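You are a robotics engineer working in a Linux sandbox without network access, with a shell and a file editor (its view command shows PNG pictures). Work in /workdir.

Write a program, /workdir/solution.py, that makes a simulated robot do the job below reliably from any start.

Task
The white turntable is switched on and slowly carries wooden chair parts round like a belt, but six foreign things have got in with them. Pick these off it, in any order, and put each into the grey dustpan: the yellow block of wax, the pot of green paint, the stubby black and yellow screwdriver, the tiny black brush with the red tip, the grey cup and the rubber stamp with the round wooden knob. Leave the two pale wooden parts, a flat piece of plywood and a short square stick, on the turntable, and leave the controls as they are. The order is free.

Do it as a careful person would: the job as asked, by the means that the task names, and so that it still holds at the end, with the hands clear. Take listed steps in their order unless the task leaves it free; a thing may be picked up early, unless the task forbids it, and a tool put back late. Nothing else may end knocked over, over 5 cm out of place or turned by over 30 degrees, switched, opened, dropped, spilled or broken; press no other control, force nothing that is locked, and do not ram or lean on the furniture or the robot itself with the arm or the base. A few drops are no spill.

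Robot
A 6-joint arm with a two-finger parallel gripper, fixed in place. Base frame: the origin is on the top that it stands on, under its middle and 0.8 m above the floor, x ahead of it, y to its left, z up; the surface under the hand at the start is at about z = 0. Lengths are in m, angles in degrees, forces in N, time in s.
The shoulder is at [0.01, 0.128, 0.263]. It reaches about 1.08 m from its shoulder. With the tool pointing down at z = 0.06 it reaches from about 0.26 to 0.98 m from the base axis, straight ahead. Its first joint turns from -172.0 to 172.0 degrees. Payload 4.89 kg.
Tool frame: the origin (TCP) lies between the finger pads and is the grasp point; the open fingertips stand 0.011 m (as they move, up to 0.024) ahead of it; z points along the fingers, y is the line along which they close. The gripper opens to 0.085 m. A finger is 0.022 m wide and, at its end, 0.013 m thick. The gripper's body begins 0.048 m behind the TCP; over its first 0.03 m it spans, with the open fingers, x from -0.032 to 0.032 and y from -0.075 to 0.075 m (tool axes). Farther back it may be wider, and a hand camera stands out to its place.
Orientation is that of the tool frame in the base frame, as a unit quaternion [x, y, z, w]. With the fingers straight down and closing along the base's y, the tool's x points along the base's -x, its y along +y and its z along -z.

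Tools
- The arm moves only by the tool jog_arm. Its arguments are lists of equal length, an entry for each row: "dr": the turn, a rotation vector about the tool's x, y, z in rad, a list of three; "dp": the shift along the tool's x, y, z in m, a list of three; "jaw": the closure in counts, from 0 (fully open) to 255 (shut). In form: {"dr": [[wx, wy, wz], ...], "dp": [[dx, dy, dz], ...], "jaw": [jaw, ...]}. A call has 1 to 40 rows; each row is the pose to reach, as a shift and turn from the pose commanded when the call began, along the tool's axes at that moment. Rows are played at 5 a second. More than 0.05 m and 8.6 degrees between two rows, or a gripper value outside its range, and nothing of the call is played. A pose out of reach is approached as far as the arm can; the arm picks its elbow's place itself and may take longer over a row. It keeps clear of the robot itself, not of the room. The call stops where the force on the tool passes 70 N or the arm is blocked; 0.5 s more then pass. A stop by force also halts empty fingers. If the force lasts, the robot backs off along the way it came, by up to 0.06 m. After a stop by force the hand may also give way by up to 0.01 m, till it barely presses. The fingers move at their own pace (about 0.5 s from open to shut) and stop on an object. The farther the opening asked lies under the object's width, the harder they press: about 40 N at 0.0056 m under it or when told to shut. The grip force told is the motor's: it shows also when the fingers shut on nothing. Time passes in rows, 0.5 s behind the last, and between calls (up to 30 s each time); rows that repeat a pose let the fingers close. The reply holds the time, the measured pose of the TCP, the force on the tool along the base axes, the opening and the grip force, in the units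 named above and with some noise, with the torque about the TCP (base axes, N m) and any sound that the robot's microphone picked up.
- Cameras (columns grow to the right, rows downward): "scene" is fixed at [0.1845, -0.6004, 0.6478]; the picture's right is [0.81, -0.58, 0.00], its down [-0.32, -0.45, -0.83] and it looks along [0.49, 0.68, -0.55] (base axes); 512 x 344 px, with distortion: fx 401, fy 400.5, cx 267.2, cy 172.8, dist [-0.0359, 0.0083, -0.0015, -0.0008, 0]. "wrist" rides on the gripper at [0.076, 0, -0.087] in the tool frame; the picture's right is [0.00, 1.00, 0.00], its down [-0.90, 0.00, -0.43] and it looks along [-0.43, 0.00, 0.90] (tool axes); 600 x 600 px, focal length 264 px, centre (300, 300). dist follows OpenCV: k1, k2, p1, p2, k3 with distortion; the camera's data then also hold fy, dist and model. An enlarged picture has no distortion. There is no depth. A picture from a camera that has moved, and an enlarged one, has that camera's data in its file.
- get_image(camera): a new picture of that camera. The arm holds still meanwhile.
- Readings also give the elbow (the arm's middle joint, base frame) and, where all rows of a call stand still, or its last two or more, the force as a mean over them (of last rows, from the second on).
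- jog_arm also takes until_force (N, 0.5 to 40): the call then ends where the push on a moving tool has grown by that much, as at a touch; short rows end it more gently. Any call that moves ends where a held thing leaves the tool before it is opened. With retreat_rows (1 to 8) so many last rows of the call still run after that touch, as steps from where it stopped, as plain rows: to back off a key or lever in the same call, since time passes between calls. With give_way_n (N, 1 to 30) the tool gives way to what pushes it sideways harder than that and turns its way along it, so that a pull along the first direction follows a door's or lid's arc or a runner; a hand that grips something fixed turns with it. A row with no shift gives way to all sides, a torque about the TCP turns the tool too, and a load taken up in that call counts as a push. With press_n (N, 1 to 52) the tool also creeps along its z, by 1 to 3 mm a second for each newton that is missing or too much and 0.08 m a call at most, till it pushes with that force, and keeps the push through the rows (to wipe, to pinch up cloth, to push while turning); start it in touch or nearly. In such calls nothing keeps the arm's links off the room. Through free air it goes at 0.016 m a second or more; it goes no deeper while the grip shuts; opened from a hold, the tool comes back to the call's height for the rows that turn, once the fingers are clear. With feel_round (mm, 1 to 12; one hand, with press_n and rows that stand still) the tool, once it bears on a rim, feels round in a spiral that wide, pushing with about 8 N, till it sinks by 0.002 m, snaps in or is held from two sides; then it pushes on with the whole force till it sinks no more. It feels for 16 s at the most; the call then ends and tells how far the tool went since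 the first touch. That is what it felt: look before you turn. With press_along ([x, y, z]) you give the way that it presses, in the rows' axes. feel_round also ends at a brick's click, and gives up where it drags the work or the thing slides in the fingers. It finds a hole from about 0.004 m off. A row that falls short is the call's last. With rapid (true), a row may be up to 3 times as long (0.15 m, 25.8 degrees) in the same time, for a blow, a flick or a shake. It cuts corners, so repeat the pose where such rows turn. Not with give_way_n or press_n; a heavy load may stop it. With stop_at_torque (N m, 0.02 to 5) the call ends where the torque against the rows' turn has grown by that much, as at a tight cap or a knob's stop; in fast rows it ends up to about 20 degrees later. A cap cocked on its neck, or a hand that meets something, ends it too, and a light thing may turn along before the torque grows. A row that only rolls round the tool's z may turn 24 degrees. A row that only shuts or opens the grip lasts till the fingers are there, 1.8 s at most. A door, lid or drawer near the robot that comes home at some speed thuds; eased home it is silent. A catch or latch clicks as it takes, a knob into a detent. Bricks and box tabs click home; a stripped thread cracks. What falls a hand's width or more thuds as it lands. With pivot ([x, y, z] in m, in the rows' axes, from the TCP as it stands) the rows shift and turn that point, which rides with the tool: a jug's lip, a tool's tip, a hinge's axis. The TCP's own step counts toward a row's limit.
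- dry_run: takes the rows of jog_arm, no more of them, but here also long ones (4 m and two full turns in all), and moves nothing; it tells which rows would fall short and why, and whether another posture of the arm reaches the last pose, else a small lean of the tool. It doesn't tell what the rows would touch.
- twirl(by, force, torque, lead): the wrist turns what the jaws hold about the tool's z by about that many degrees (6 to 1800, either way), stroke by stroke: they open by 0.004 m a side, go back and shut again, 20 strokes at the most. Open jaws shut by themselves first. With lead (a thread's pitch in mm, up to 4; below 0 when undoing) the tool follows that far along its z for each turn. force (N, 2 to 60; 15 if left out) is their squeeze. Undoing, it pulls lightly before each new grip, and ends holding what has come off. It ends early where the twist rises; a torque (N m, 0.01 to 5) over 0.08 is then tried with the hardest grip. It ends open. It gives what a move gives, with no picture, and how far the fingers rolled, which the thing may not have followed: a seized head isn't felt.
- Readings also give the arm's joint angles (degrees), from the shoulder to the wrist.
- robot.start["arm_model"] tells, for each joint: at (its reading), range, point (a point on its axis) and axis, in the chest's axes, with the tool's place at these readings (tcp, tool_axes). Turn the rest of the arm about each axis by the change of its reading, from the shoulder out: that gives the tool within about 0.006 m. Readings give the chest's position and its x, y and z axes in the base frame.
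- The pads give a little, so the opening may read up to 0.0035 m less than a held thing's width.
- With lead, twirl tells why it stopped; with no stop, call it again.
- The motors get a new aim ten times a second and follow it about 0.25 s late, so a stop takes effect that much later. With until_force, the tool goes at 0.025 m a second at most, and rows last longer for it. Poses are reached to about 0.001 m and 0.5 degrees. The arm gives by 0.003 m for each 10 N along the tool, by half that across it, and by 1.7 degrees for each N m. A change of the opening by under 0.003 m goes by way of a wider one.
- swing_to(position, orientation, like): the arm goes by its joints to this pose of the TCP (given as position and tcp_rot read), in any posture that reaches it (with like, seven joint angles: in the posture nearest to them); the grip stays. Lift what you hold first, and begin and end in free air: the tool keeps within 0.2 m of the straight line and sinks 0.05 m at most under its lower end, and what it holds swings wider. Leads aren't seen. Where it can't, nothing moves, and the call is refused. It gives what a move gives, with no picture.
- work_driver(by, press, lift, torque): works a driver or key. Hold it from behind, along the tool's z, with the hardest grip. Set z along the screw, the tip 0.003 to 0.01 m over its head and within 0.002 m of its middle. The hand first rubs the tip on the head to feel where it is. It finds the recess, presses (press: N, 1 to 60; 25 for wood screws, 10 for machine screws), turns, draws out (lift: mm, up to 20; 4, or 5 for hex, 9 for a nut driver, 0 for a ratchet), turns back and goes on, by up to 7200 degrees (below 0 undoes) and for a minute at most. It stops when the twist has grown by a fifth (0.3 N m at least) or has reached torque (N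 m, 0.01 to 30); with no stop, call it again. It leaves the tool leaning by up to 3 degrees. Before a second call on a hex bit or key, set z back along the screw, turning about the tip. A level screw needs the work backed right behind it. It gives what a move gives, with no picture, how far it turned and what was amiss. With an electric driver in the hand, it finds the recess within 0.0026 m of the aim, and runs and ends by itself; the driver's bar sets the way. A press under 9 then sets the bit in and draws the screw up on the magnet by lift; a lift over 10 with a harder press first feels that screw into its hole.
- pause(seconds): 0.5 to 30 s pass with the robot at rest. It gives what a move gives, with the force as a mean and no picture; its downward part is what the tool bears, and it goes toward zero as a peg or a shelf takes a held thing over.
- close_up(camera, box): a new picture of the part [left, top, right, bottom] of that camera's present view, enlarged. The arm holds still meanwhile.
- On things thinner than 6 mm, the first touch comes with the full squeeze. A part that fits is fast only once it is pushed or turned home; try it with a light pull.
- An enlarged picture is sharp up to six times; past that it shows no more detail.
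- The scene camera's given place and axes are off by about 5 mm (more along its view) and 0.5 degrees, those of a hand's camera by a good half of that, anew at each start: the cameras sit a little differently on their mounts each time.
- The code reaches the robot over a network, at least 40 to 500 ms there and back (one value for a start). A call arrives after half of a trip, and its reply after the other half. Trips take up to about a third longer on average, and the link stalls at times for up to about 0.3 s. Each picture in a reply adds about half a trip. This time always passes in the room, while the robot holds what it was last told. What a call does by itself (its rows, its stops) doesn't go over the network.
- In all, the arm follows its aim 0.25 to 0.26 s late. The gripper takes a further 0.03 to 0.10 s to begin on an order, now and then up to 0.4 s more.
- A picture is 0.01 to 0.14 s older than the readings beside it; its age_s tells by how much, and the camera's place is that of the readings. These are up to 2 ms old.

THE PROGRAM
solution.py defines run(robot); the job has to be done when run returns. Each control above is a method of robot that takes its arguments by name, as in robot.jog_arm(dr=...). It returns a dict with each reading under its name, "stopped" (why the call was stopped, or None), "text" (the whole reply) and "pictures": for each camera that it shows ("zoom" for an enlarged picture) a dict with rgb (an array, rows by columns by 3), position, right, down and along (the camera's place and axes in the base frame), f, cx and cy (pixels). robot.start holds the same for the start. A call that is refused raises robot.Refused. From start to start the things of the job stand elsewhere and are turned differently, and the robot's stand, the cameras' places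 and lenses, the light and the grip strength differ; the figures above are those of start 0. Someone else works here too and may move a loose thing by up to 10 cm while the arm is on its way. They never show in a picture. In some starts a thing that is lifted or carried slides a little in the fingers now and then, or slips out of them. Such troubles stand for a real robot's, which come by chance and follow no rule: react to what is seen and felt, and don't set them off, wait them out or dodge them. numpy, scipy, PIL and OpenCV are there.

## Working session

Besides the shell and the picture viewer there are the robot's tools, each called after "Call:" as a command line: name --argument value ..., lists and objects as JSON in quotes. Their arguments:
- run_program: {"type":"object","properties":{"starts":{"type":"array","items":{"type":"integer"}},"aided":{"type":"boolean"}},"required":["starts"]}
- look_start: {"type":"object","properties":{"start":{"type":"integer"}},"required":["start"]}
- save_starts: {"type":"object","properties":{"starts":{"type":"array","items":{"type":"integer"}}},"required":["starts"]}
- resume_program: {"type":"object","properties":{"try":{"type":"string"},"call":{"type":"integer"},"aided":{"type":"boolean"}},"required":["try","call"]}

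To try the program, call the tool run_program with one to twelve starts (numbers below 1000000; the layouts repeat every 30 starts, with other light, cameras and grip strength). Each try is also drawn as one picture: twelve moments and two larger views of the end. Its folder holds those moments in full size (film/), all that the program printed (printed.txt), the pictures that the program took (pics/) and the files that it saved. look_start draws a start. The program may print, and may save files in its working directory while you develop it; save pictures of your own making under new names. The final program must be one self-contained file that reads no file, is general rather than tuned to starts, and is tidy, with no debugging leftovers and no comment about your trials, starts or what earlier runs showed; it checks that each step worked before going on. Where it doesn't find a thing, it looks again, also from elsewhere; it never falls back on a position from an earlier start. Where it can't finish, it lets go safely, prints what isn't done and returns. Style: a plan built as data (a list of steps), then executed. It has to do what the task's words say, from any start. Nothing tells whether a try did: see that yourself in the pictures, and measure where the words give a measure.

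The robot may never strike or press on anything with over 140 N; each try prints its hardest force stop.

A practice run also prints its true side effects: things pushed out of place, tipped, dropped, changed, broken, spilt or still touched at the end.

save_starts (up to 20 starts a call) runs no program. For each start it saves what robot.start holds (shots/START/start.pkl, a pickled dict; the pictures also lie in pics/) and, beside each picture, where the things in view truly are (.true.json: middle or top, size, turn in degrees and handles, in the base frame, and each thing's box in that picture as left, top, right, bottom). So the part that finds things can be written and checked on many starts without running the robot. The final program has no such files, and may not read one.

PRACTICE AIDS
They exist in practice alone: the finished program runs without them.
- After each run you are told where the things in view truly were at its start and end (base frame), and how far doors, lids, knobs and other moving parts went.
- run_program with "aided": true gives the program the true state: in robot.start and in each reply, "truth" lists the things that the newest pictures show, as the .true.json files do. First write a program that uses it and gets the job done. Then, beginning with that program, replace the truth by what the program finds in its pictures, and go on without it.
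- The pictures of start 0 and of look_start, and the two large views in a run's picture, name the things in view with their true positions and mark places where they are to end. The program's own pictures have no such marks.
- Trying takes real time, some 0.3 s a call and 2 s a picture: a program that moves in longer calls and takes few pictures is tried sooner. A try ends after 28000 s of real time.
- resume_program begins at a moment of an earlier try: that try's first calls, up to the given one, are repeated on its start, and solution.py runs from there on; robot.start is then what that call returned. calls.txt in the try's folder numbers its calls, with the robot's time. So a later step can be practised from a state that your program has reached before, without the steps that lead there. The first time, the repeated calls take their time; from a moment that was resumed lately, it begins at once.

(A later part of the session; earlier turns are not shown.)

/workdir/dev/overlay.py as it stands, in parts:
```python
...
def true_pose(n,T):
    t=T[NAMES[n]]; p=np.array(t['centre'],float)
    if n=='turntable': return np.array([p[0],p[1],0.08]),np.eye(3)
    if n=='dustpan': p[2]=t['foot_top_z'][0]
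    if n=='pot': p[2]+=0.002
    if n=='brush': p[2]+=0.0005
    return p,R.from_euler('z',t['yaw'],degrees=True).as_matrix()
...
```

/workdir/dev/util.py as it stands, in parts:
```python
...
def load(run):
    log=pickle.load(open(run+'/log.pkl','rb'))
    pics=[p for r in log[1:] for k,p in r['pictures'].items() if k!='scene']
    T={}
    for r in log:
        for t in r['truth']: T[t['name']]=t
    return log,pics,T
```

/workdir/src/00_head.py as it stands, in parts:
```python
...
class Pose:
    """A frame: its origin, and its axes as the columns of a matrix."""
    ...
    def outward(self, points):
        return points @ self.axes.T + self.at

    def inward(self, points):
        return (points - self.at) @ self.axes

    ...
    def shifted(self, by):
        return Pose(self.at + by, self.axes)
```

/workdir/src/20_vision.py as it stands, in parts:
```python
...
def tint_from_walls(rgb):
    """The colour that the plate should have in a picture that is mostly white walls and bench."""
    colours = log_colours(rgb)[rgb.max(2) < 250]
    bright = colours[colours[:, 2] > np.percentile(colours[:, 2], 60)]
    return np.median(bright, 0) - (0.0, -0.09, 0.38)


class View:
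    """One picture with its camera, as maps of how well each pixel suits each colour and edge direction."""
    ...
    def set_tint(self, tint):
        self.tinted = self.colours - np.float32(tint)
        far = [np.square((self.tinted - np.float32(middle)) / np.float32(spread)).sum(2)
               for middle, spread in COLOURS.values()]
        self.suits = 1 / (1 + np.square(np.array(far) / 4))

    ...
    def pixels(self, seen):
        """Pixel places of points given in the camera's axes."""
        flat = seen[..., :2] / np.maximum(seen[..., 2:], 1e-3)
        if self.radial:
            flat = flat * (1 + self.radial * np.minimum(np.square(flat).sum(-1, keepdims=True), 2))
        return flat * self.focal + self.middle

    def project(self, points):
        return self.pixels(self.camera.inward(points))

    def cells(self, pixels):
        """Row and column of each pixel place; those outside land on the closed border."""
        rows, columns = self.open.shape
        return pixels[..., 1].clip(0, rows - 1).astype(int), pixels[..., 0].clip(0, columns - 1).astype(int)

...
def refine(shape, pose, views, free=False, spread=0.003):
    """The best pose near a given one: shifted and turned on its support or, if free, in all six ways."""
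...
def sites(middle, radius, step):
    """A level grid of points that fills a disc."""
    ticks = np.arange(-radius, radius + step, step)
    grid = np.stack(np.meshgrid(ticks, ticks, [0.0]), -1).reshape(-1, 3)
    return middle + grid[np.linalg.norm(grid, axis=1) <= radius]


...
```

```bash
cd /workdir && cat src/20_vision.py && cat dev/base.py dev/util.py dev/overlay.py
```

```text
# ---------------------------------------------------------------- pictures

EDGE_BINS = 12


def log_colours(rgb):
    logs = np.log(cv2.GaussianBlur(rgb, (0, 0), 0.7).astype(np.float32) + 8)
    return np.dstack([logs[..., 0] - logs[..., 1], logs[..., 2] - logs[..., 1], logs.mean(2)])


def tint_from_walls(rgb):
    """The colour that the plate should have in a picture that is mostly white walls and bench."""
    colours = log_colours(rgb)[rgb.max(2) < 250]
    bright = colours[colours[:, 2] > np.percentile(colours[:, 2], 60)]
    return np.median(bright, 0) - (0.0, -0.09, 0.38)


class View:
    """One picture with its camera, as maps of how well each pixel suits each colour and edge direction."""

    def __init__(self, picture, tint, when=0.0):
        self.rgb, self.when = picture["rgb"], when
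        self.camera = Pose(np.array(picture["position"]),
                           np.c_[picture["right"], picture["down"], picture["along"]])
        self.focal = np.array([picture["f"], picture.get("fy", picture["f"])], np.float32)
        self.middle = np.array([picture["cx"], picture["cy"]], np.float32)
        self.radial = picture.get("dist", [0.0])[0]
        self.colours = log_colours(self.rgb)
        self.open = np.zeros(self.rgb.shape[:2], np.uint8)
        self.open[2:-2, 2:-2] = 1
        self.set_tint(tint)
        self.edges, self.wide_edges = self._edge_maps()

    def set_tint(self, tint):
        self.tinted = self.colours - np.float32(tint)
        far = [np.square((self.tinted - np.float32(middle)) / np.float32(spread)).sum(2)
               for middle, spread in COLOURS.values()]
        self.suits = 1 / (1 + np.square(np.array(far) / 4))

    def _edge_maps(self):
        smooth = cv2.GaussianBlur(self.rgb.astype(np.float32), (0, 0), 1.0)
        dx, dy = cv2.Sobel(smooth, -1, 1, 0, scale=1 / 8), cv2.Sobel(smooth, -1, 0, 1, scale=1 / 8)
        xx, yy, xy = (dx * dx).mean(2), (dy * dy).mean(2), (dx * dy).mean(2)
        strength = (xx + yy) / (xx + yy + 3.0 ** 2)
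        across = 0.5 * np.arctan2(2 * xy, xx - yy)
        reach = int(np.clip(self.focal[0] * 0.012, 2, 9))
        disc = cv2.getStructuringElement(cv2.MORPH_ELLIPSE, (2 * reach + 1,) * 2)
        sharp = [strength * np.sin(across - k * np.pi / EDGE_BINS) ** 8 for k in range(EDGE_BINS)]
        wide = [cv2.GaussianBlur(cv2.dilate(each, disc), (0, 0), reach / 2) for each in sharp]
        return np.array(sharp), np.array(wide)

    def pixels(self, seen):
        """Pixel places of points given in the camera's axes."""
        flat = seen[..., :2] / np.maximum(seen[..., 2:], 1e-3)
        if self.radial:
            flat = flat * (1 + self.radial * np.minimum(np.square(flat).sum(-1, keepdims=True), 2))
        return flat * self.focal + self.middle

    def project(self, points):
        return self.pixels(self.camera.inward(points))

    def cells(self, pixels):
        """Row and column of each pixel place; those outside land on the closed border."""
        rows, columns = self.open.shape
        return pixels[..., 1].clip(0, rows - 1).astype(int), pixels[..., 0].clip(0, columns - 1).astype(int)

    def hide(self, points):
        """Leave out the part of the picture that a convex thing covers."""
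        outline = cv2.convexHull(self.project(points).clip(-4000, 4000).astype(np.int32))
        cv2.fillConvexPoly(self.open, outline, 0)
        cv2.polylines(self.open, [outline], True, 0, 9)

    def colour_at(self, points, colour):
        """How well the points suit a colour, and whether they are in sight."""
        cell = self.cells(self.project(points))
        return self.suits[colour][cell] * self.open[cell], self.open[cell]


# ---------------------------------------------------------------- finding things

def match(shape, at, axes, views, rough=False):
    """How well each of many poses explains the views (0 to 1), and what share of it is in sight."""
    at, axes = at.astype(np.float32), axes.astype(np.float32)
    faces = shape.few_faces if rough else slice(None)
    points, colours = shape.points[faces], shape.colours[faces]
    total, sight, full = np.zeros(len(at)), np.zeros(len(at)), np.zeros(len(at))
    for view in views:
        to_camera = np.float32(view.camera.axes.T) @ axes
        origin = np.float32(view.camera.inward(at))
        eye = -np.einsum("hi,hij->hj", origin, to_camera)
        facing = eye @ shape.areas.T - np.sum(shape.areas * shape.points, 1)

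        weight = np.maximum(facing[:, faces], 0)
        cell = view.cells(view.pixels(points @ to_camera.transpose(0, 2, 1) + origin[:, None]))
        shown = weight * view.open[cell]
        share = shown.sum(1) / (weight.sum(1) + 1e-12)
        colour = (shown * view.suits[(colours, *cell)]).sum(1) / (shown.sum(1) + 1e-12)

        one, other = (facing > 0)[:, shape.edge_faces[:, 0]], (facing > 0)[:, shape.edge_faces[:, 1]]
        pose, edge = np.nonzero((one ^ other) | (shape.creases & one))
        middle = np.einsum("nij,nj->ni", to_camera[pose], shape.edge_points[edge]) + origin[pose]
        place = view.pixels(middle)
        run = view.pixels(middle + np.einsum("nij,nj->ni", to_camera[pose], shape.edge_vectors[edge])) - place
        cell = view.cells(place)
        length = np.hypot(run[:, 0], run[:, 1]) * view.open[cell]
        slope = np.rint(np.arctan2(run[:, 1], run[:, 0]) / np.pi * EDGE_BINS).astype(int) % EDGE_BINS
        found = (view.wide_edges if rough else view.edges)[(slope, *cell)]
        outline = np.bincount(pose, length * found, len(at)) / (np.bincount(pose, length, len(at)) + 1e-9)

        total += share * np.sqrt(colour * outline)
        sight += share
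        full = np.maximum(full, share)
    return total / np.maximum(sight, 0.6), full


def refine(shape, pose, views, free=False, spread=0.003):
    """The best pose near a given one: shifted and turned on its support or, if free, in all six ways."""
    random = np.random.default_rng(0)
    angle = min(spread / shape.radius, 0.15)
    scale = np.array([spread, spread, spread * free, angle * free, angle * free, angle])
    for _ in range(12 if free else 8):
        steps = random.normal(size=(60, 6)) * scale
        scores, _ = match(shape, pose.at + steps[:, :3], turn(steps[:, 3:]) @ pose.axes, views)
        step = steps[np.argsort(scores)[-6:]].mean(0)
        pose = Pose(pose.at + step[:3], turn(step[3:]) @ pose.axes)
        scale *= 0.8 if free else 0.7
    scores, sight = match(shape, pose.at[None], pose.axes[None], views)
    return Sighting(pose, scores[0], sight[0])


@dataclass
class Sighting:
    pose: Pose
    score: float
    sight: float


def sites(middle, radius, step):
    """A level grid of points that fills a disc."""
    ticks = np.arange(-radius, radius + step, step)
    grid = np.stack(np.meshgrid(ticks, ticks, [0.0]), -1).reshape(-1, 3)
    return middle + grid[np.linalg.norm(grid, axis=1) <= radius]


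def search(shape, views, ground, tumbled=False, free=False):
    """The best sighting of a shape that rests on any of the ground points; upright unless tumbled."""
    guesses = []
    for rest in shape.rests if tumbled else shape.rests[:1]:
        mark = rest @ shape.mark
        marks = ground + UP * (mark[2] - (shape.edge_points @ rest[2]).min())
        suit, sight = np.sum([view.colour_at(marks, shape.mark_colour) for view in views], 0)
        suit = suit / np.maximum(sight, 1)
        count = 1 if shape.round and abs(rest[2, 2]) > 0.99 else shape.turns
        marks = marks[np.argsort(-suit)[:min(np.sum(suit > 0.25), 20000 // count)]]
        axes = np.tile(turn(np.outer(np.arange(count) * 2 * np.pi / count, UP)) @ rest, (len(marks), 1, 1))
        at = np.repeat(marks, count, 0) - axes @ shape.mark
        if len(at):
            scores = np.concatenate([match(shape, at[k:k + 1000], axes[k:k + 1000], views, rough=True)[0]
                                     for k in range(0, len(at), 1000)])
            for _ in range(3):
                best = scores.argmax()
                guesses.append((scores[best], Pose(at[best], axes[best])))
                alike = np.abs(axes[:, :, 0] @ axes[best, :, 0]) > 0.9
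                scores[alike & (np.linalg.norm(at - at[best], axis=1) < 3 * shape.step)] = 0
    top = max((score for score, _ in guesses), default=0)
    tried = [refine(shape, pose, views, free, shape.step * 0.6) for score, pose in guesses if score > 0.8 * top]
    return max(tried, key=lambda sighting: sighting.score, default=None)


def mount_error(sightings):
    """How the hand camera truly sits, from things sighted in views with differently turned hands.

    Takes, for each thing, a list of (camera, place). Gives the true camera in the told camera's axes.
    """
    def misses(values):
        error = Pose(values[:3], turn(values[3:]))
        out = [values[:3] / 0.003, values[3:] / 0.005]
        for each in sightings:
            places = []
            for camera, place in each:
                true = camera * error
                ray = true.axes @ camera.inward(place)
                places.append((true.at + ray * (place[2] - true.at[2]) / ray[2])[:2])
            out.append(np.ravel(places - np.mean(places, 0)) / 0.0005)
        return np.concatenate(out)

    values = least_squares(misses, np.zeros(6), loss="soft_l1", x_scale=0.003).x
    return Pose(values[:3], turn(values[3:]))


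def find_wall(views, hub):
    """The wall behind the turntable, by the dark seam at its foot: its heading and distance from the hub."""
    angles, gaps = np.radians(np.arange(0, 360, 1.0)), np.arange(0.11, 0.34, 0.002)
    along = np.arange(-0.5, 0.5, 0.01)
    points = (hub * [1, 1, 0] + level(angles)[:, None, None] * gaps[:, None, None]
              + level(angles + np.pi / 2)[:, None, None] * along[:, None])
    side, votes = 7, 0
    for view in views:
        cell = view.cells(view.project(points))
        eye = view.camera.at
        clear = np.linalg.norm(eye + (points - eye) * (1 - PLATE_Z / eye[2]) - hub, axis=-1) > PLATE_RADIUS + 0.01
        usable = clear & (view.open[cell] > 0) & (np.abs(view.tinted[cell][..., :2] - (0, -0.09)).max(-1) < 0.07)
        usable = usable[:, side:-side] & usable[:, :-2 * side] & usable[:, 2 * side:]
        light = view.tinted[cell][..., 2]
        dip = np.minimum(light[:, :-2 * side], light[:, 2 * side:]) - light[:, side:-side]
        usable &= np.minimum(light[:, :-2 * side], light[:, 2 * side:]) > -0.3
        votes = votes + (usable * dip.clip(-0.05, 0.15)).sum(2)
    row, column = np.unravel_index(votes.argmax(), votes.shape)
    return angles[row], gaps[column + side], votes
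import numpy as np, pickle, time
from scipy.spatial.transform import Rotation as R
class A:
    def __init__(s,robot):
        s.r=robot; s.last=robot.start; s.jaw=0; s.log=[robot.start]
    def note(s,r):
        s.log.append(r)
        if 'position' in r: s.last=r
        return r
    @property
    def p(s): return np.array(s.last['position'])
    @property
    def R(s): return R.from_quat(s.last['tcp_rot'])
    def T(s): return {t['name']:t for t in s.log[-1]['truth']}
    def move(s,p,Rm=None,jaw=None,step=0.04,hold=0,**kw):
        Rm=s.R if Rm is None else Rm
        if jaw is not None: s.jaw=int(jaw)
        dp=s.R.inv().apply(np.array(p)-s.p); dr=(s.R.inv()*Rm).as_rotvec()
        n=int(max(1,np.ceil(np.linalg.norm(dp)/step),np.ceil(np.degrees(np.linalg.norm(dr))/8)))
        f=[(i+1)/n for i in range(n)]+[1]*hold
        return s.note(s.r.jog_arm(dr=[list(dr*k) for k in f],dp=[list(dp*k) for k in f],jaw=[s.jaw]*len(f),**kw))
    def grip(s,jaw,n=3):
        s.jaw=int(jaw)
        return s.note(s.r.jog_arm(dr=[[0,0,0]]*n,dp=[[0,0,0]]*n,jaw=[s.jaw]*n))
    def img(s,c='wrist'): return s.note(s.r.get_image(camera=c))
    def show(s,tag=''):
        T=s.T(); r=s.last
        print(tag,r['t'],r['position'],r['grip_width'],r['gripper_force'],r['wrist_force'],r['stopped'],'plate',T.get('turntable plate',{}).get('now'),T.get('pot of green paint',{}).get('centre'))
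def down(yaw): return R.from_euler('z',yaw,degrees=True)*R.from_quat([0,1,0,0])
def proj(pic,P):
    d=np.array(P)-pic['position']; z=d@pic['along']
    return pic['cx']+pic['f']*(d@pic['right'])/z, pic['cy']+pic['f']*(d@pic['down'])/z
import cv2,glob,numpy as np,pickle,json
from scipy.spatial.transform import Rotation as R
def proj(pic,P):
    d=np.asarray(P,float)-pic['position']; z=d@pic['along']
    x=(d@pic['right'])/z; y=(d@pic['down'])/z
    if 'dist' in pic:
        k1,k2,p1,p2,k3=pic['dist']; r2=x*x+y*y; k=1+k1*r2+k2*r2**2+k3*r2**3
        x,y=x*k+2*p1*x*y+p2*(r2+2*x*x), y*k+p1*(r2+2*y*y)+2*p2*x*y
    return np.stack([pic['cx']+pic['f']*x, pic['cy']+pic.get('fy',pic['f'])*y],-1)
def back(pic,uv,z):
    d=pic['along']+(uv[0]-pic['cx'])/pic['f']*pic['right']+(uv[1]-pic['cy'])/pic['f']*pic['down']
    return pic['position']+d*(z-pic['position'][2])/d[2]
def rect(pic,c,yaw,z,xr,yr,res=0.0005,grid=0.02):
    xs=np.arange(xr[0],xr[1],res); ys=np.arange(yr[1],yr[0],-res)
    X,Y=np.meshgrid(xs,ys); a=np.radians(yaw)
    P=np.stack([c[0]+X*np.cos(a)-Y*np.sin(a),c[1]+X*np.sin(a)+Y*np.cos(a),X*0+z],-1)
    uv=(proj(pic,P)-0.5).astype(np.float32)
    im=cv2.remap(pic['rgb'][:,:,::-1].copy(),uv[...,0],uv[...,1],cv2.INTER_CUBIC)
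    if grid:
        o=im.copy()
        for x in np.arange(np.ceil(xr[0]/grid)*grid,xr[1],grid):
            u=int(round((x-xr[0])/res)); cv2.line(o,(u,0),(u,im.shape[0]),(0,255,0) if abs(x)>1e-6 else (0,0,255),1)
        for y in np.arange(np.ceil(yr[0]/grid)*grid,yr[1],grid):
            v=int(round((yr[1]-y)/res)); cv2.line(o,(0,v),(im.shape[1],v),(0,255,0) if abs(y)>1e-6 else (0,0,255),1)
        im=cv2.addWeighted(im,0.7,o,0.3,0)
        for x in np.arange(np.ceil(xr[0]/grid)*grid,xr[1],grid): cv2.putText(im,str(round(x*1000)),(int((x-xr[0])/res)-10,10),0,0.35,(0,0,255))
        for y in np.arange(np.ceil(yr[0]/grid)*grid,yr[1],grid): cv2.putText(im,str(round(y*1000)),(0,int((yr[1]-y)/res)),0,0.35,(0,0,255))
    return im
def load(run):
    log=pickle.load(open(run+'/log.pkl','rb'))
    pics=[p for r in log[1:] for k,p in r['pictures'].items() if k!='scene']
    T={}
    for r in log:
        for t in r['truth']: T[t['name']]=t
    return log,pics,T
import sys; sys.path.insert(0,'/workdir/dev')
from util import *
from scipy.spatial.transform import Rotation
NAMES={'wax':'beeswax block','pot':'pot of green paint','screwdriver':'stubby screwdriver','brush':'stubby brush','cup':'paint mixing cup','stamp':'rubber stamp','plywood':'plywood offcut','stick':'spare chair leg','turntable':'turntable plate','dustpan':'dustpan'}
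def true_pose(n,T):
    t=T[NAMES[n]]; p=np.array(t['centre'],float)
    if n=='turntable': return np.array([p[0],p[1],0.08]),np.eye(3)
    if n=='dustpan': p[2]=t['foot_top_z'][0]
    if n=='pot': p[2]+=0.002
    if n=='brush': p[2]+=0.0005
    return p,R.from_euler('z',t['yaw'],degrees=True).as_matrix()
def draw(im,pic,S,p,M,col=(0,255,0),sc=1):
    cam=(pic['position']-p)@M
    facing=np.sum(S.areas*(cam-S.points),1)>0
    a,b=facing[S.edge_faces.T]; vis=(a^b)|(S.creases&(a|b))
    E=S.edge_points[vis]@M.T+p; V=S.edge_vectors[vis]@M.T/2
    for u,v in zip(proj(pic,E-V)*sc,proj(pic,E+V)*sc):
        cv2.line(im,tuple(int(x) for x in (u-0.5)*16),tuple(int(x) for x in (v-0.5)*16),col,1,cv2.LINE_AA,4)
```

```bash
cd /workdir && cat dev/t_scene.py dev/t_wrist.py dev/collect1.py solution.py; cat shots/0/pics/*wrist.true.json | head -c 3500; ls shots/0 shots/0/pics
```

```text
import sys,time; sys.path.insert(0,'/workdir/dev')
from overlay import *
exec(''.join(open(f'/workdir/src/{f}.py').read() for f in ('00_head','10_shapes','20_vision')))
np.set_printoptions(precision=3,suppress=True,linewidth=200)
for s in range(30):
    st=pickle.load(open(f'shots/{s}/start.pkl','rb')); T={t['name']:t for t in json.load(open(f'shots/{s}/pics/000_scene.true.json'))['things']}
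    pot=np.array(T['pot of green paint']['centre']); c=pot+([0.066,0.061,0] if pot[1]<-0.4 else [0.004,0.09,0])
    pic=st['pictures']['scene']; t0=time.time(); tint=tint_from_walls(pic['rgb']); v=View(pic,tint)
    ref=np.median(v.colours[v.cells(v.project(sites(c*[1,1,0]+[0,0,0.08],0.12,0.01)))],0)
    a=search(SHAPES['turntable'],[v],sites(np.array([0.5,0,PLATE_Z-0.016]),0.8,0.012)); t1=time.time()
    b=search(SHAPES['dustpan'],[v],sites(np.array([0.5,0,BOARD_Z]),0.8,0.016)); t2=time.time()
    p,M=true_pose('dustpan',T)
    print(s,ref-tint,'plate',(a.pose.at-c)[:2],round(a.score,2),'pan',(b.pose.at-p)[:2],np.degrees(heading((M.T@b.pose.axes)[:,0])).round(),round(b.score,2),round(t1-t0,1),round(t2-t1,1))
import sys,time; sys.path.insert(0,'/workdir/dev')
from overlay import *
exec(''.join(open(f'/workdir/src/{f}.py').read() for f in ('00_head','10_shapes','20_vision')))
np.set_printoptions(precision=1,suppress=True,linewidth=200)
for s in range(30,36):
    log,pics,T=load(f'runs/006_start{s}')
    c=true_pose('turntable',T)[0]
    t0=time.time(); views=[View(p,tint_from_walls(pics[0]['rgb'])) for p in pics]
    v=views[0]; tint=np.median(v.colours[v.cells(v.project(sites(c,0.12,0.005)))],0)
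    for v in views: v.set_tint(tint)
    t1=time.time()
    sc=log[0]['pictures']['scene']; sv=View(sc,tint_from_walls(sc['rgb']))
    for vs in ([sv],[views[0]],[views[3]],[views[4]]):
        a,g,votes=find_wall(vs,c); k=int(round(np.degrees(a))); o=votes.copy(); o[np.arange(k-15,k+15)%360]=0
        print('wall',k,round(g,3),votes.max().round(1),o.max().round(1),end=' ')
    print(round(t1-t0,1),round(time.time()-t1,1))
    S={}
    for n in FOREIGN+WOODEN:
        t0=time.time(); sh=SHAPES[n]; p,M=true_pose(n,T)
        S[n]=[search(sh,[v],sites(c,0.135,sh.step)) for v in views[1:4]]
        print('  ',n,*[f'{(x.pose.at-p)[:2]*1000} {np.degrees(heading((M.T@x.pose.axes)[:,0])):.0f} {x.score:.2f} |' if x else 'None |' for x in S[n]],round(time.time()-t0,1))
    err=mount_error([[(v.camera,x.pose.at) for v,x in zip(views[1:4],S[n]) if x and x.score>0.6] for n in S])
    print('  mount',err.at*1000,np.degrees(Rotation.from_matrix(err.axes).as_rotvec()))
    for v in views: v.camera=v.camera*err
    out=[]
    for n in FOREIGN+WOODEN+('turntable','dustpan'):
        sh=SHAPES[n]; p,M=true_pose(n,T)
        x=refine(sh,S[n][0].pose if n in S else Pose(p,M),views[1:4] if n!='dustpan' else views[4:],free=n in S)
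        out.append(f'{n} {(x.pose.at-p)*1000} {x.score:.2f}')
    print('  ',' '.join(out))
import numpy as np, pickle, time
from scipy.spatial.transform import Rotation as R
class A:
    def __init__(s,robot):
        s.r=robot; s.last=robot.start; s.jaw=0; s.log=[robot.start]
    def note(s,r):
        s.log.append(r)
        if 'position' in r: s.last=r
        return r
    @property
    def p(s): return np.array(s.last['position'])
    @property
    def R(s): return R.from_quat(s.last['tcp_rot'])
    def T(s): return {t['name']:t for t in s.log[-1]['truth']}
    def move(s,p,Rm=None,jaw=None,step=0.04,hold=0,**kw):
        Rm=s.R if Rm is None else Rm
        if jaw is not None: s.jaw=int(jaw)
        dp=s.R.inv().apply(np.array(p)-s.p); dr=(s.R.inv()*Rm).as_rotvec()
        n=int(max(1,np.ceil(np.linalg.norm(dp)/step),np.ceil(np.degrees(np.linalg.norm(dr))/8)))
        f=[(i+1)/n for i in range(n)]+[1]*hold
        return s.note(s.r.jog_arm(dr=[list(dr*k) for k in f],dp=[list(dp*k) for k in f],jaw=[s.jaw]*len(f),**kw))
    def grip(s,jaw,n=3):
        s.jaw=int(jaw)
        return s.note(s.r.jog_arm(dr=[[0,0,0]]*n,dp=[[0,0,0]]*n,jaw=[s.jaw]*n))
    def img(s,c='wrist'): return s.note(s.r.get_image(camera=c))
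    def show(s,tag=''):
        T=s.T(); r=s.last
        print(tag,r['t'],r['position'],r['grip_width'],r['gripper_force'],r['wrist_force'],r['stopped'],'plate',T.get('turntable plate',{}).get('now'),T.get('pot of green paint',{}).get('centre'))
def down(yaw): return R.from_euler('z',yaw,degrees=True)*R.from_quat([0,1,0,0])
def proj(pic,P):
    d=np.array(P)-pic['position']; z=d@pic['along']
    return pic['cx']+pic['f']*(d@pic['right'])/z, pic['cy']+pic['f']*(d@pic['down'])/z
def zoom(a,P,rad):
    p=a.p+a.R.apply([0.076,0,-0.087])
    pic=dict(position=p,right=a.R.apply([0,1,0]),down=a.R.apply([-0.903,0,-0.43]),along=a.R.apply([-0.43,0,0.903]),f=264,cx=300,cy=300)
    u,v=proj(pic,P); h=264*rad/((P-p)@pic['along'])
    h=int(h); u=int(np.clip(u,h,600-h)); v=int(np.clip(v,h,600-h))
    a.note(a.r.close_up(camera='wrist',box=[u-h,v-h,u+h,v+h]))
def run(robot):
    a=A(robot)
    T=a.T(); pot=np.array(T['pot of green paint']['centre'])
    c=pot+([0.066,0.061,0] if pot[1]<-0.4 else [0.004,0.09,0]); c[2]=0.08
    hd=np.degrees(np.arctan2(c[1],c[0])); rad=np.array([np.cos(np.radians(hd)),np.sin(np.radians(hd)),0]); lf=np.array([-rad[1],rad[0],0])
    a.move(a.p*[1,1,0]+[0,0,0.36])
    a.move(c-0.05*rad+[0,0,0.27],down(hd),hold=1); a.img(); zoom(a,c,0.16); a.show()
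    a.move(c-0.07*rad+0.04*lf+[0,0,0.22],down(hd+80),hold=1); zoom(a,c,0.17); a.show()
    a.move(c-0.07*rad+0.0*lf+[0,0,0.22],down(hd-80),hold=1); a.img(); a.show()
    d=a.T().get('dustpan',T['dustpan']); g=np.array(d['centre'])+0.038*np.array([np.cos(np.radians(d['yaw'])),np.sin(np.radians(d['yaw'])),0])
    a.move([g[0]+0.02*rad[0],g[1]+0.02*rad[1],0.36],down(hd),hold=1); a.img(); a.show()
    a.note(robot.pause(seconds=15)); a.show()
    a.img('scene'); a.show()
    pickle.dump(a.log,open('log.pkl','wb'))
import numpy as np, pickle, time
from scipy.spatial.transform import Rotation as R
class A:
    def __init__(s,robot):
        s.r=robot; s.last=robot.start; s.jaw=0; s.log=[robot.start]
    def note(s,r):
        s.log.append(r)
        if 'position' in r: s.last=r
        return r
    @property
    def p(s): return np.array(s.last['position'])
    @property
    def R(s): return R.from_quat(s.last['tcp_rot'])
    def T(s): return {t['name']:t for t in s.log[-1]['truth']}
    def move(s,p,Rm=None,jaw=None,step=0.04,hold=0,**kw):
        Rm=s.R if Rm is None else Rm
        if jaw is not None: s.jaw=int(jaw)
        dp=s.R.inv().apply(np.array(p)-s.p); dr=(s.R.inv()*Rm).as_rotvec()
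        n=int(max(1,np.ceil(np.linalg.norm(dp)/step),np.ceil(np.degrees(np.linalg.norm(dr))/8)))
        f=[(i+1)/n for i in range(n)]+[1]*hold
        return s.note(s.r.jog_arm(dr=[list(dr*k) for k in f],dp=[list(dp*k) for k in f],jaw=[s.jaw]*len(f),**kw))
    def grip(s,jaw,n=3):
        s.jaw=int(jaw)
        return s.note(s.r.jog_arm(dr=[[0,0,0]]*n,dp=[[0,0,0]]*n,jaw=[s.jaw]*n))
    def img(s,c='wrist'): return s.note(s.r.get_image(camera=c))
    def show(s,tag=''):
        T=s.T(); r=s.last
        print(tag,r['t'],r['position'],r['grip_width'],r['gripper_force'],r['wrist_force'],r['stopped'],'plate',T.get('turntable plate',{}).get('now'),T.get('pot of green paint',{}).get('centre'))
def down(yaw): return R.from_euler('z',yaw,degrees=True)*R.from_quat([0,1,0,0])
def proj(pic,P):
    d=np.array(P)-pic['position']; z=d@pic['along']
    return pic['cx']+pic['f']*(d@pic['right'])/z, pic['cy']+pic['f']*(d@pic['down'])/z
def run(robot):
    a=A(robot)
    sc=robot.start['pictures']['scene']
    def cu(P,h):
        u,v=proj(sc,P); a.note(robot.close_up(camera='scene',box=[int(u-h*1.5),int(v-h),int(u+h*1.5),int(v+h)]))
    cu([0.8,-0.04,0.11],33); cu([0.9,-0.07,0.1],33); cu([0.61,-0.07,0.03],70)
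    P=np.array([0.5,0.0,0.17])
    a.move([0.5,0.1,0.34])
    v=P+[0,0,0.08]-sc['position']; v/=np.linalg.norm(v)
    z=np.array([0,0,-1.])-v*(-v[2]); z/=np.linalg.norm(z)
    y=-v; x=np.cross(y,z)
    R1=R.from_matrix(np.c_[x,y,z])
    a.move(P,R1,hold=2); cu(P-0.09*z,75); a.show()
    R2=R1*R.from_euler('z',90,degrees=True)
    a.move(P,R2,hold=2); cu(P-0.06*z,55); a.show()
    a.grip(120); cu(P-0.06*z,55); a.show()
    a.grip(220); cu(P-0.06*z,55); a.show()
    pickle.dump(a.log,open('log.pkl','wb'))
{"time_s": 0.0, "things": [{"name": "beeswax block", "centre": [0.779, -0.089, 0.091], "size": [0.07, 0.045, 0.022], "yaw": -152.0, "tilt": 0, "foot_top_z": [0.08, 0.102], "box": [94, 379, 137, 414]}, {"name": "dustpan", "centre": [0.545, -0.069, 0.041], "size": [0.343, 0.245, 0.064], "yaw": -60.0, "tilt": 0, "foot_top_z": [0.009, 0.073], "handles": [[0.486, 0.034, 0.058]], "box": [6, 209, 175, 355]}, {"name": "pot of green paint", "centre": [0.855, -0.137, 0.103], "size": [0.048, 0.048, 0.047], "yaw": -152.0, "tilt": 0, "foot_top_z": [0.08, 0.127], "box": [87, 411, 118, 429]}, {"name": "stubby screwdriver", "centre": [0.935, -0.095, 0.096], "size": [0.095, 0.036, 0.033], "yaw": -152.0, "tilt": 0, "foot_top_z": [0.08, 0.113], "handles": [[0.958, -0.083, 0.096]]}, {"name": "paint mixing cup", "centre": [0.87, 0.029, 0.103], "size": [0.061, 0.059, 0.046], "yaw": 20.0, "tilt": 0, "foot_top_z": [0.08, 0.126], "box": [183, 433, 191, 450]}, {"name": "rubber stamp", "centre": [0.77, 0.005, 0.119], "size": [0.062, 0.032, 0.078], "yaw": 94.0, "tilt": 0, "foot_top_z": [0.08, 0.158], "handles": [[0.77, 0.005, 0.141]], "box": [143, 386, 152, 396]}, {"name": "teach arm upper link", "centre": [0.498, 0.227, 0.127], "handles": [[0.497, 0.231, 0.125]], "moves": "turns", "axis": [-1.0, -0.09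, 0.0], "pivot": [0.499, 0.262, 0.109], "now": -0.0, "shut_open": [0.0, 60.0], "box": [228, 264, 284, 284]}, {"name": "teach arm swivel", "centre": [0.498, 0.262, 0.085], "handles": [[0.495, 0.261, 0.077]], "moves": "turns", "axis": [0.0, 0.0, 1.0], "pivot": [0.495, 0.261, 0.08], "now": -0.0, "shut_open": [0.0, -45.0], "box": [267, 249, 293, 283]}, {"name": "teach arm fore link", "centre": [0.51, 0.203, 0.09], "handles": [[0.509, 0.203, 0.096]], "moves": "turns", "axis": [-1.0, -0.09, 0.0], "pivot": [0.498, 0.2, 0.141], "now": 0.0, "shut_open": [0.0, 100.0], "box": [232, 263, 254, 288]}, {"name": "yellow signal wire", "centre": [0.55, 0.255, 0.068], "corners": [[0.62, 0.237, 0.019], [0.62, 0.237, 0.019], [0.489, 0.269, 0.106], [0.492, 0.256, 0.101]], "top_z": 0.106, "box": [272, 262, 284, 313]}, {"name": "green signal wire", "centre": [0.548, 0.262, 0.063], "corners": [[0.62, 0.24, 0.017], [0.62, 0.24, 0.017], [0.485, 0.268, 0.101], [0.493, 0.255, 0.099]], "top_z": 0.101, "box": [274, 260, 287, 312]}, {"name": "sleeved lead", "centre": [0.535, 0.28, 0.053], "corners": [[0.536, 0.255, 0.058], [0.566, 0.267, 0.042], [0.513, 0.302, 0.057], [0.489, 0.29, 0.069]], "top_z": 0.069, "box": [278, 257, 305, 293]}, {"name": "teach arm hand", "centre": [0.495, 0.21, 0.038], "handles": [[0.493, 0.214, 0.034]], "moves": "turns", "axis": [-1.0, -0.09, 0.0], "pivot": [0.507, 0.204, 0.05], "now": 0.0, "shut_open": [0.0, 110.0], "box": [245, 244, 263, 264]}, {"name": "lid of the red paint", "centre": [0.272, 0.265, 0.045], "size": [0.052, 0.051, 0.012], "yaw": -135.0, "tilt": 0, "foot_top_z": [0.039, 0.05], "box": [260, 78, 298, 125]}, {"name": "charging plug", "centre": [0.434, 0.393, 0.005], "size": [0.009, 0.009, 0.038], "yaw": -135.0, "tilt": 90, "foot_top_z": [0.0, 0.009], "box": [346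, 208, 365, 226]}, {"name": "stirring stick", "centre": [0.343, 0.265, 0.002], "size": [0.12, 0.01, 0.004], "yaw": 41.0, "tilt": 0, "foot_top_z": [0.0, 0.004], "box": [256, 127, 308, 192]}]}shots/0:
pics
start.pkl

shots/0/pics:
000_scene.json
000_scene.png
000_scene.true.json
000_wrist.json
000_wrist.png
000_wrist.true.json
```

View /workdir/start0/pics/000_scene.png

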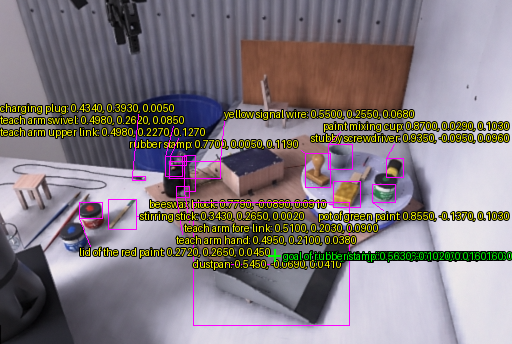

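View /workdir/dev/a.png

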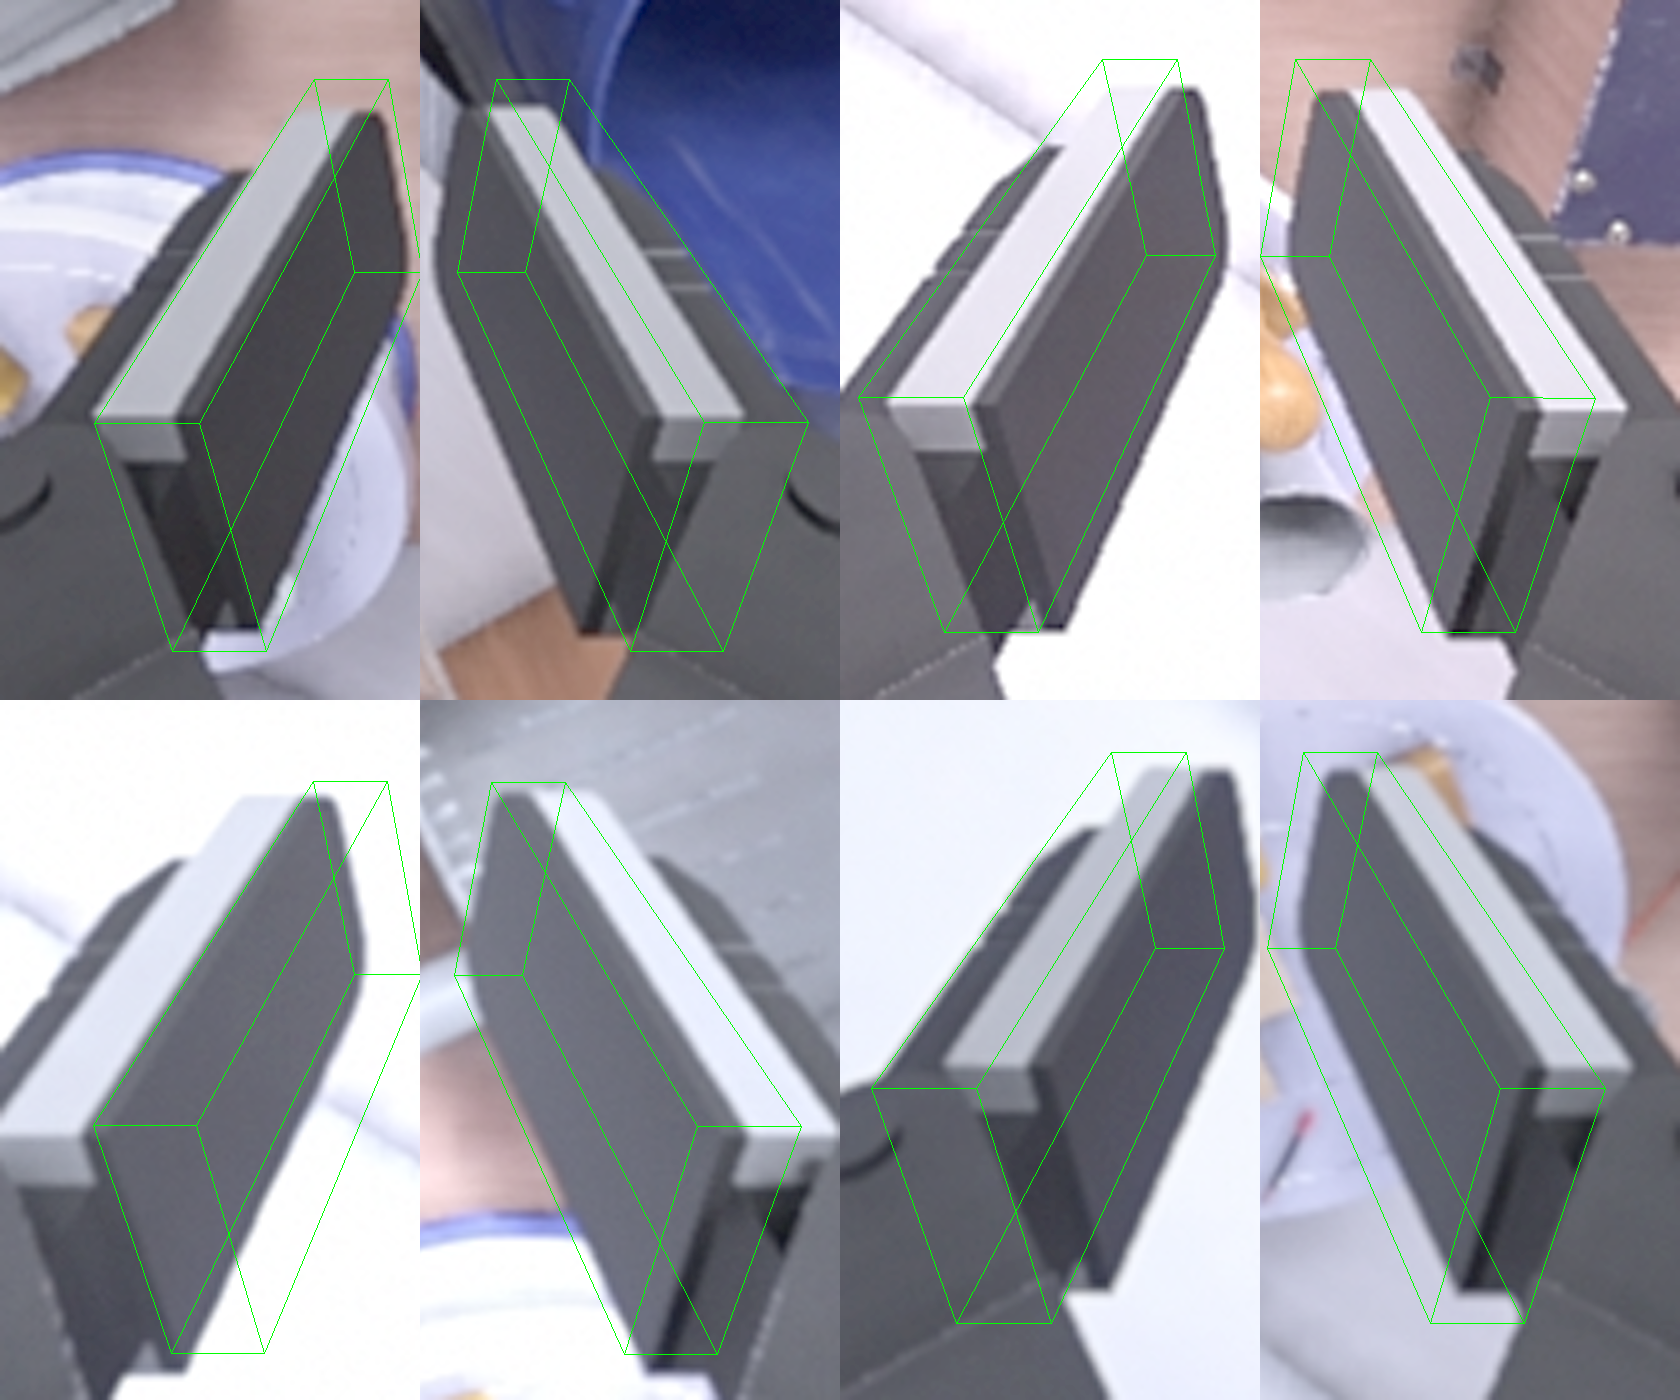

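```bash
cd /workdir && cat > dev/t_pads.py <<'EOF'
import sys,time; sys.path.insert(0,'/workdir/dev')
from overlay import *
exec(''.join(open(f'/workdir/src/{f}.py').read() for f in ('00_head','10_shapes','20_vision')))
from scipy.ndimage import map_coordinates
np.set_printoptions(precision=2,suppress=True,linewidth=200)
def pad_shift(view, tool, IN=43.9, OUT=49.1, REAR=-26.5, X=11):
    along, across = np.linspace(REAR + 2, 7, 12), np.linspace(IN + 1, OUT - 1, 6)
    light = [(X, IN + 0.4, z) for z in along] + [(X, OUT - 0.4, z) for z in along[:6]] + [(X, y, REAR + 0.4) for y in across]*2
    dark = [(X, IN - 0.4, z) for z in along] + [(X, OUT + 0.4, z) for z in along[:6]] + [(X, y, REAR - 0.4) for y in across]*2
    pairs = np.array([light, dark]) / 1000
    seen = view.camera.inward(tool.outward(np.concatenate([pairs, pairs * (1, -1, 1)], 1)))
    grey = view.colours[..., 2]
    best = np.zeros(3)
    for step, count in ((0.0006, 18), (0.00015, 6)):
        ticks = np.arange(-count, count + 1) * step
        shifts = best + np.stack(np.meshgrid(ticks, ticks, ticks), -1).reshape(-1, 3)
        px = view.pixels(np.float32(seen) - np.float32(shifts)[:, None, None]) - 0.5
        values = map_coordinates(grey, [px[..., 1], px[..., 0]], order=1)
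        contrast = np.sqrt(np.maximum(values[:, 0] - values[:, 1], 0)).mean(1)
        best = shifts[contrast.argmax()]
    return best, contrast.max()
if __name__=='__main__':
  out=[]
  for s in range(30):
    st=pickle.load(open(f'shots/{s}/start.pkl','rb')); pic=st['pictures']['wrist']
    v=View(pic,np.zeros(3)); tool=Pose(np.array(st['position']),Rotation.from_quat(st['tcp_rot']).as_matrix())
    t0=time.time(); b,c=pad_shift(v,tool); out.append(b*1000)
    print(s,b*1000,round(c,2),'told',tool.inward(v.camera.at)*1000,'true',tool.inward(v.camera.outward(b))*1000,st['grip_width'],pic['f'],pic['cx'],'dist' in pic,round(time.time()-t0,1))
  print(np.mean(out,0),np.std(out,0))
  print(st['arm_model'])
  print([k for k in st])
EOF
python3 dev/t_pads.py
```

```text
0 [ 1.95 -1.05 -3.45] 0.78 told [ 77.37  -2.2  -86.05] true [ 79.81  -0.26 -88.71] 0.0852 264.0 300.0 False 1.7
1 [-1.35  2.1   3.  ] 0.82 told [ 78.4   0.2 -86.2] true [ 75.21  -1.15 -84.39] 0.0854 264.0 300.0 False 1.4
2 [ 2.7  -2.25  0.45] 0.86 told [ 74.5  -1.3 -86.3] true [ 76.34   1.4  -84.93] 0.0851 264.0 300.0 False 1.5
3 [-1.8  -0.45  0.6 ] 0.79 told [ 75.    1.9 -86.1] true [ 75.15   0.1  -85.36] 0.0854 264.0 300.0 False 1.3
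4 [1.8  0.45 1.05] 0.73 told [ 76.   -1.9 -86.1] true [ 75.14  -0.1  -85.35] 0.0852 264.0 300.0 False 1.4
5 [ 3.45  3.3  -1.35] 0.8 told [ 78.3   0.2 -86.2] true [ 75.9    3.65 -88.84] 0.085 264.0 300.0 False 1.4
6 [-1.35 -2.1  -1.95] 0.76 told [ 76.8   2.6 -86.3] true [ 79.53   1.25 -87.16] 0.0851 264.0 300.0 False 1.5
7 [1.95 2.25 7.05] 0.73 told [ 77.6  -1.6 -86.1] true [ 72.53   0.34 -80.71] 0.085 264.0 300.0 False 1.7
8 [-0.45 -3.6  -3.  ] 0.82 told [ 74.9   0.9 -86.3] true [ 79.44   0.45 -87.46] 0.0853 264.0 300.0 False 1.8
9 [-4.35  3.15 -3.75] 0.7 told [ 78.35   0.33 -86.19] true [ 77.12  -4.03 -90.92] 0.0852 264.0 300.0 False 1.7
10 [ 0.15 -0.9   0.15] 0.8 told [ 75.3  -1.8 -86.5] true [ 76.05  -1.65 -85.98] 0.0853 264.0 300.0 False 1.6
11 [1.5  0.45 9.15] 0.89 told [ 78.1   0.5 -86.1] true [ 73.76   1.99 -78.03] 0.0851 264.0 300.0 False 1.0
12 [-3.    0.45 -2.25] 0.72 told [ 74.6   1.3 -86.2] true [ 75.16  -1.7  -88.42] 0.0852 264.0 300.0 False 1.3
13 [ 0.75  1.95 -2.55] 0.76 told [ 75.8  -1.4 -86.5] true [ 75.14  -0.65 -89.64] 0.0851 264.0 300.0 False 1.3
14 [ 3.6  -2.55 -1.8 ] 0.78 told [ 75.   -1.2 -86.4] true [ 78.08   2.4  -86.93] 0.0851 264.0 300.0 False 1.0
15 [ 2.1   1.05 -5.25] 0.77 told [ 78.    0.3 -86. ] true [ 79.32   2.41 -91.19] 0.0851 264.0 300.0 False 1.5
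16 [ 1.05 -3.   -4.5 ] 0.86 told [ 74.6  -1.  -86.5] true [ 79.25   0.05 -89.26] 0.0849 264.0 300.0 False 1.3
17 [-1.8  -0.75 -0.45] 0.84 told [ 76.7   2.1 -86.3] true [ 77.57   0.3  -86.38] 0.0853 264.0 300.0 False 1.0
18 [0.9  0.3  1.65] 0.84 told [ 76.2  -2.  -86.4] true [ 75.22  -1.1  -85.04] 0.0853 264.0 300.0 False 1.4
19 [ 3.    6.6  -0.45] 0.88 told [ 78.9   -0.07 -85.9 ] true [ 73.14   2.93 -89.15] 0.0851 264.0 300.0 False 0.9
20 [-0.3  -1.05  3.6 ] 0.84 told [ 75.6    2.05 -86.4 ] true [ 75.     1.74 -82.7 ] 0.0852 264.0 300.0 False 1.1
21 [0.6  1.5  0.75] 0.89 told [ 78.6  -0.2 -86. ] true [ 76.92   0.4  -85.97] 0.0853 264.0 300.0 False 1.4
22 [-1.65 -0.9  -1.35] 0.74 told [ 75.3  -1.3 -86.2] true [ 76.7   -2.95 -87.03] 0.0852 264.0 300.0 False 1.2
23 [0.9 0.6 0. ] 0.84 told [ 77.7   1.8 -86. ] true [ 77.16   2.7  -86.26] 0.0854 264.0 300.0 False 1.5
24 [ 0.  -1.5  2.4] 0.74 told [ 76.8   1.1 -86.6] true [ 77.12   1.1  -83.79] 0.0855 264.0 300.0 False 1.4
25 [-1.35 -1.35  0.  ] 0.78 told [ 76.9   1.6 -86.5] true [ 78.12   0.25 -85.92] 0.0853 264.0 300.0 False 1.6
26 [ 1.2  -0.15 -1.35] 0.72 told [ 76.5   1.5 -86.6] true [ 77.21   2.7  -87.75] 0.0853 264.0 300.0 False 1.2
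27 [1.2 5.4 1.8] 0.88 told [ 78.6  -0.7 -86.4] true [ 72.95   0.5  -87.1 ] 0.0854 264.0 300.0 False 1.0
28 [-0.15 -1.65  0.3 ] 0.83 told [ 75.2   1.4 -86.4] true [ 76.56   1.25 -85.42] 0.0852 264.0 300.0 False 1.3
29 [ 1.65  0.3  -0.15] 0.82 told [ 77.1  -1.6 -86.3] true [ 76.89   0.05 -86.57] 0.0851 264.0 300.0 False 0.9
[ 0.43  0.22 -0.05] [1.87 2.3  3.04]
{'at': [-57.34, 4.83, 0.0, 97.28, 102.11, 90.0, -57.34], 'range': [[-170.0, 170.0], [-95.0, 112.0], [0.0, 0.0], [2.0, 164.0], [-66.0, 273.0], [-170.0, 170.0], [-175.0, 175.0]], 'point': [[0.06, 0.0, 0.0], [0.1762, 0.0745, 0.0], [0.1762, 0.0745, 0.0], [0.0852, -0.0263, 0.4235], [0.292, -0.349, 0.3413], [0.399, -0.2805, 0.3413], [0.4529, -0.3646, 0.2414]], 'axis': [[0.0, 0.0, 1.0], [0.8419, 0.5397, 0.0], [0.0, 0.0, 0.0], [0.8419, 0.5397, 0.0], [-0.8419, -0.5397, 0.0], [-0.5397, 0.8419, -0.0001], [0.0001, -0.0001, -1.0]], 'slides': [False, False, False, False, False, False, False], 'tcp': [0.453, -0.3647, 0.0993], 'tool_axes': [[-1.0, 0.0, -0.0001], [0.0, 1.0, -0.0001], [0.0001, -0.0001, -1.0]]}
['stopped', 'text', 't', 'position', 'tcp_rot', 'wrist_force', 'moment', 'grip_width', 'gripper_force', 'joint angles', 'elbow', 'chest position', 'chest axes', 'pictures', 'arm_model']
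```

```bash
cd /workdir && cat > dev/t_pads2.py <<'EOF'
from t_pads import *
np.set_printoptions(precision=1,suppress=True,linewidth=220)
for s in range(30,36):
    log,pics,T=load(f'runs/006_start{s}')
    st=log[0]; v=View(st['pictures']['wrist'],np.zeros(3)); tool=Pose(np.array(st['position']),Rotation.from_quat(st['tcp_rot']).as_matrix())
    b,c=pad_shift(v,tool); 
    c=true_pose('turntable',T)[0]
    views=[View(p,tint_from_walls(pics[0]['rgb'])) for p in (pics[0],pics[2],pics[3])]
    v=views[0]; tint=np.median(v.colours[v.cells(v.project(sites(c,0.12,0.005)))],0)
    print(s,b*1000)
    for v in views:
        v.set_tint(tint); v.camera=v.camera.shifted(v.camera.axes@b)
        E=[]
        for n in FOREIGN+WOODEN:
            p,M=true_pose(n,T); x=refine(SHAPES[n],Pose(p,M),[v]); E.append((x.pose.at-p)[:2]*1000)
        print('   ',*E,'mean',np.mean(E,0))
EOF
cd dev && cd .. && PYTHONPATH=dev python3 dev/t_pads2.py
```

```text
Traceback (most recent call last):
  File "/workdir/dev/t_pads2.py", line 1, in <module>
    from t_pads import *
  File "/workdir/dev/t_pads.py", line 2, in <module>
    from overlay import *
  File "/workdir/dev/overlay.py", line 2, in <module>
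    from util import *
  File "/workdir/dev/util.py", line 1, in <module>
    import cv2,glob,numpy as np,pickle,json
ModuleNotFoundError: No module named 'cv2'
```

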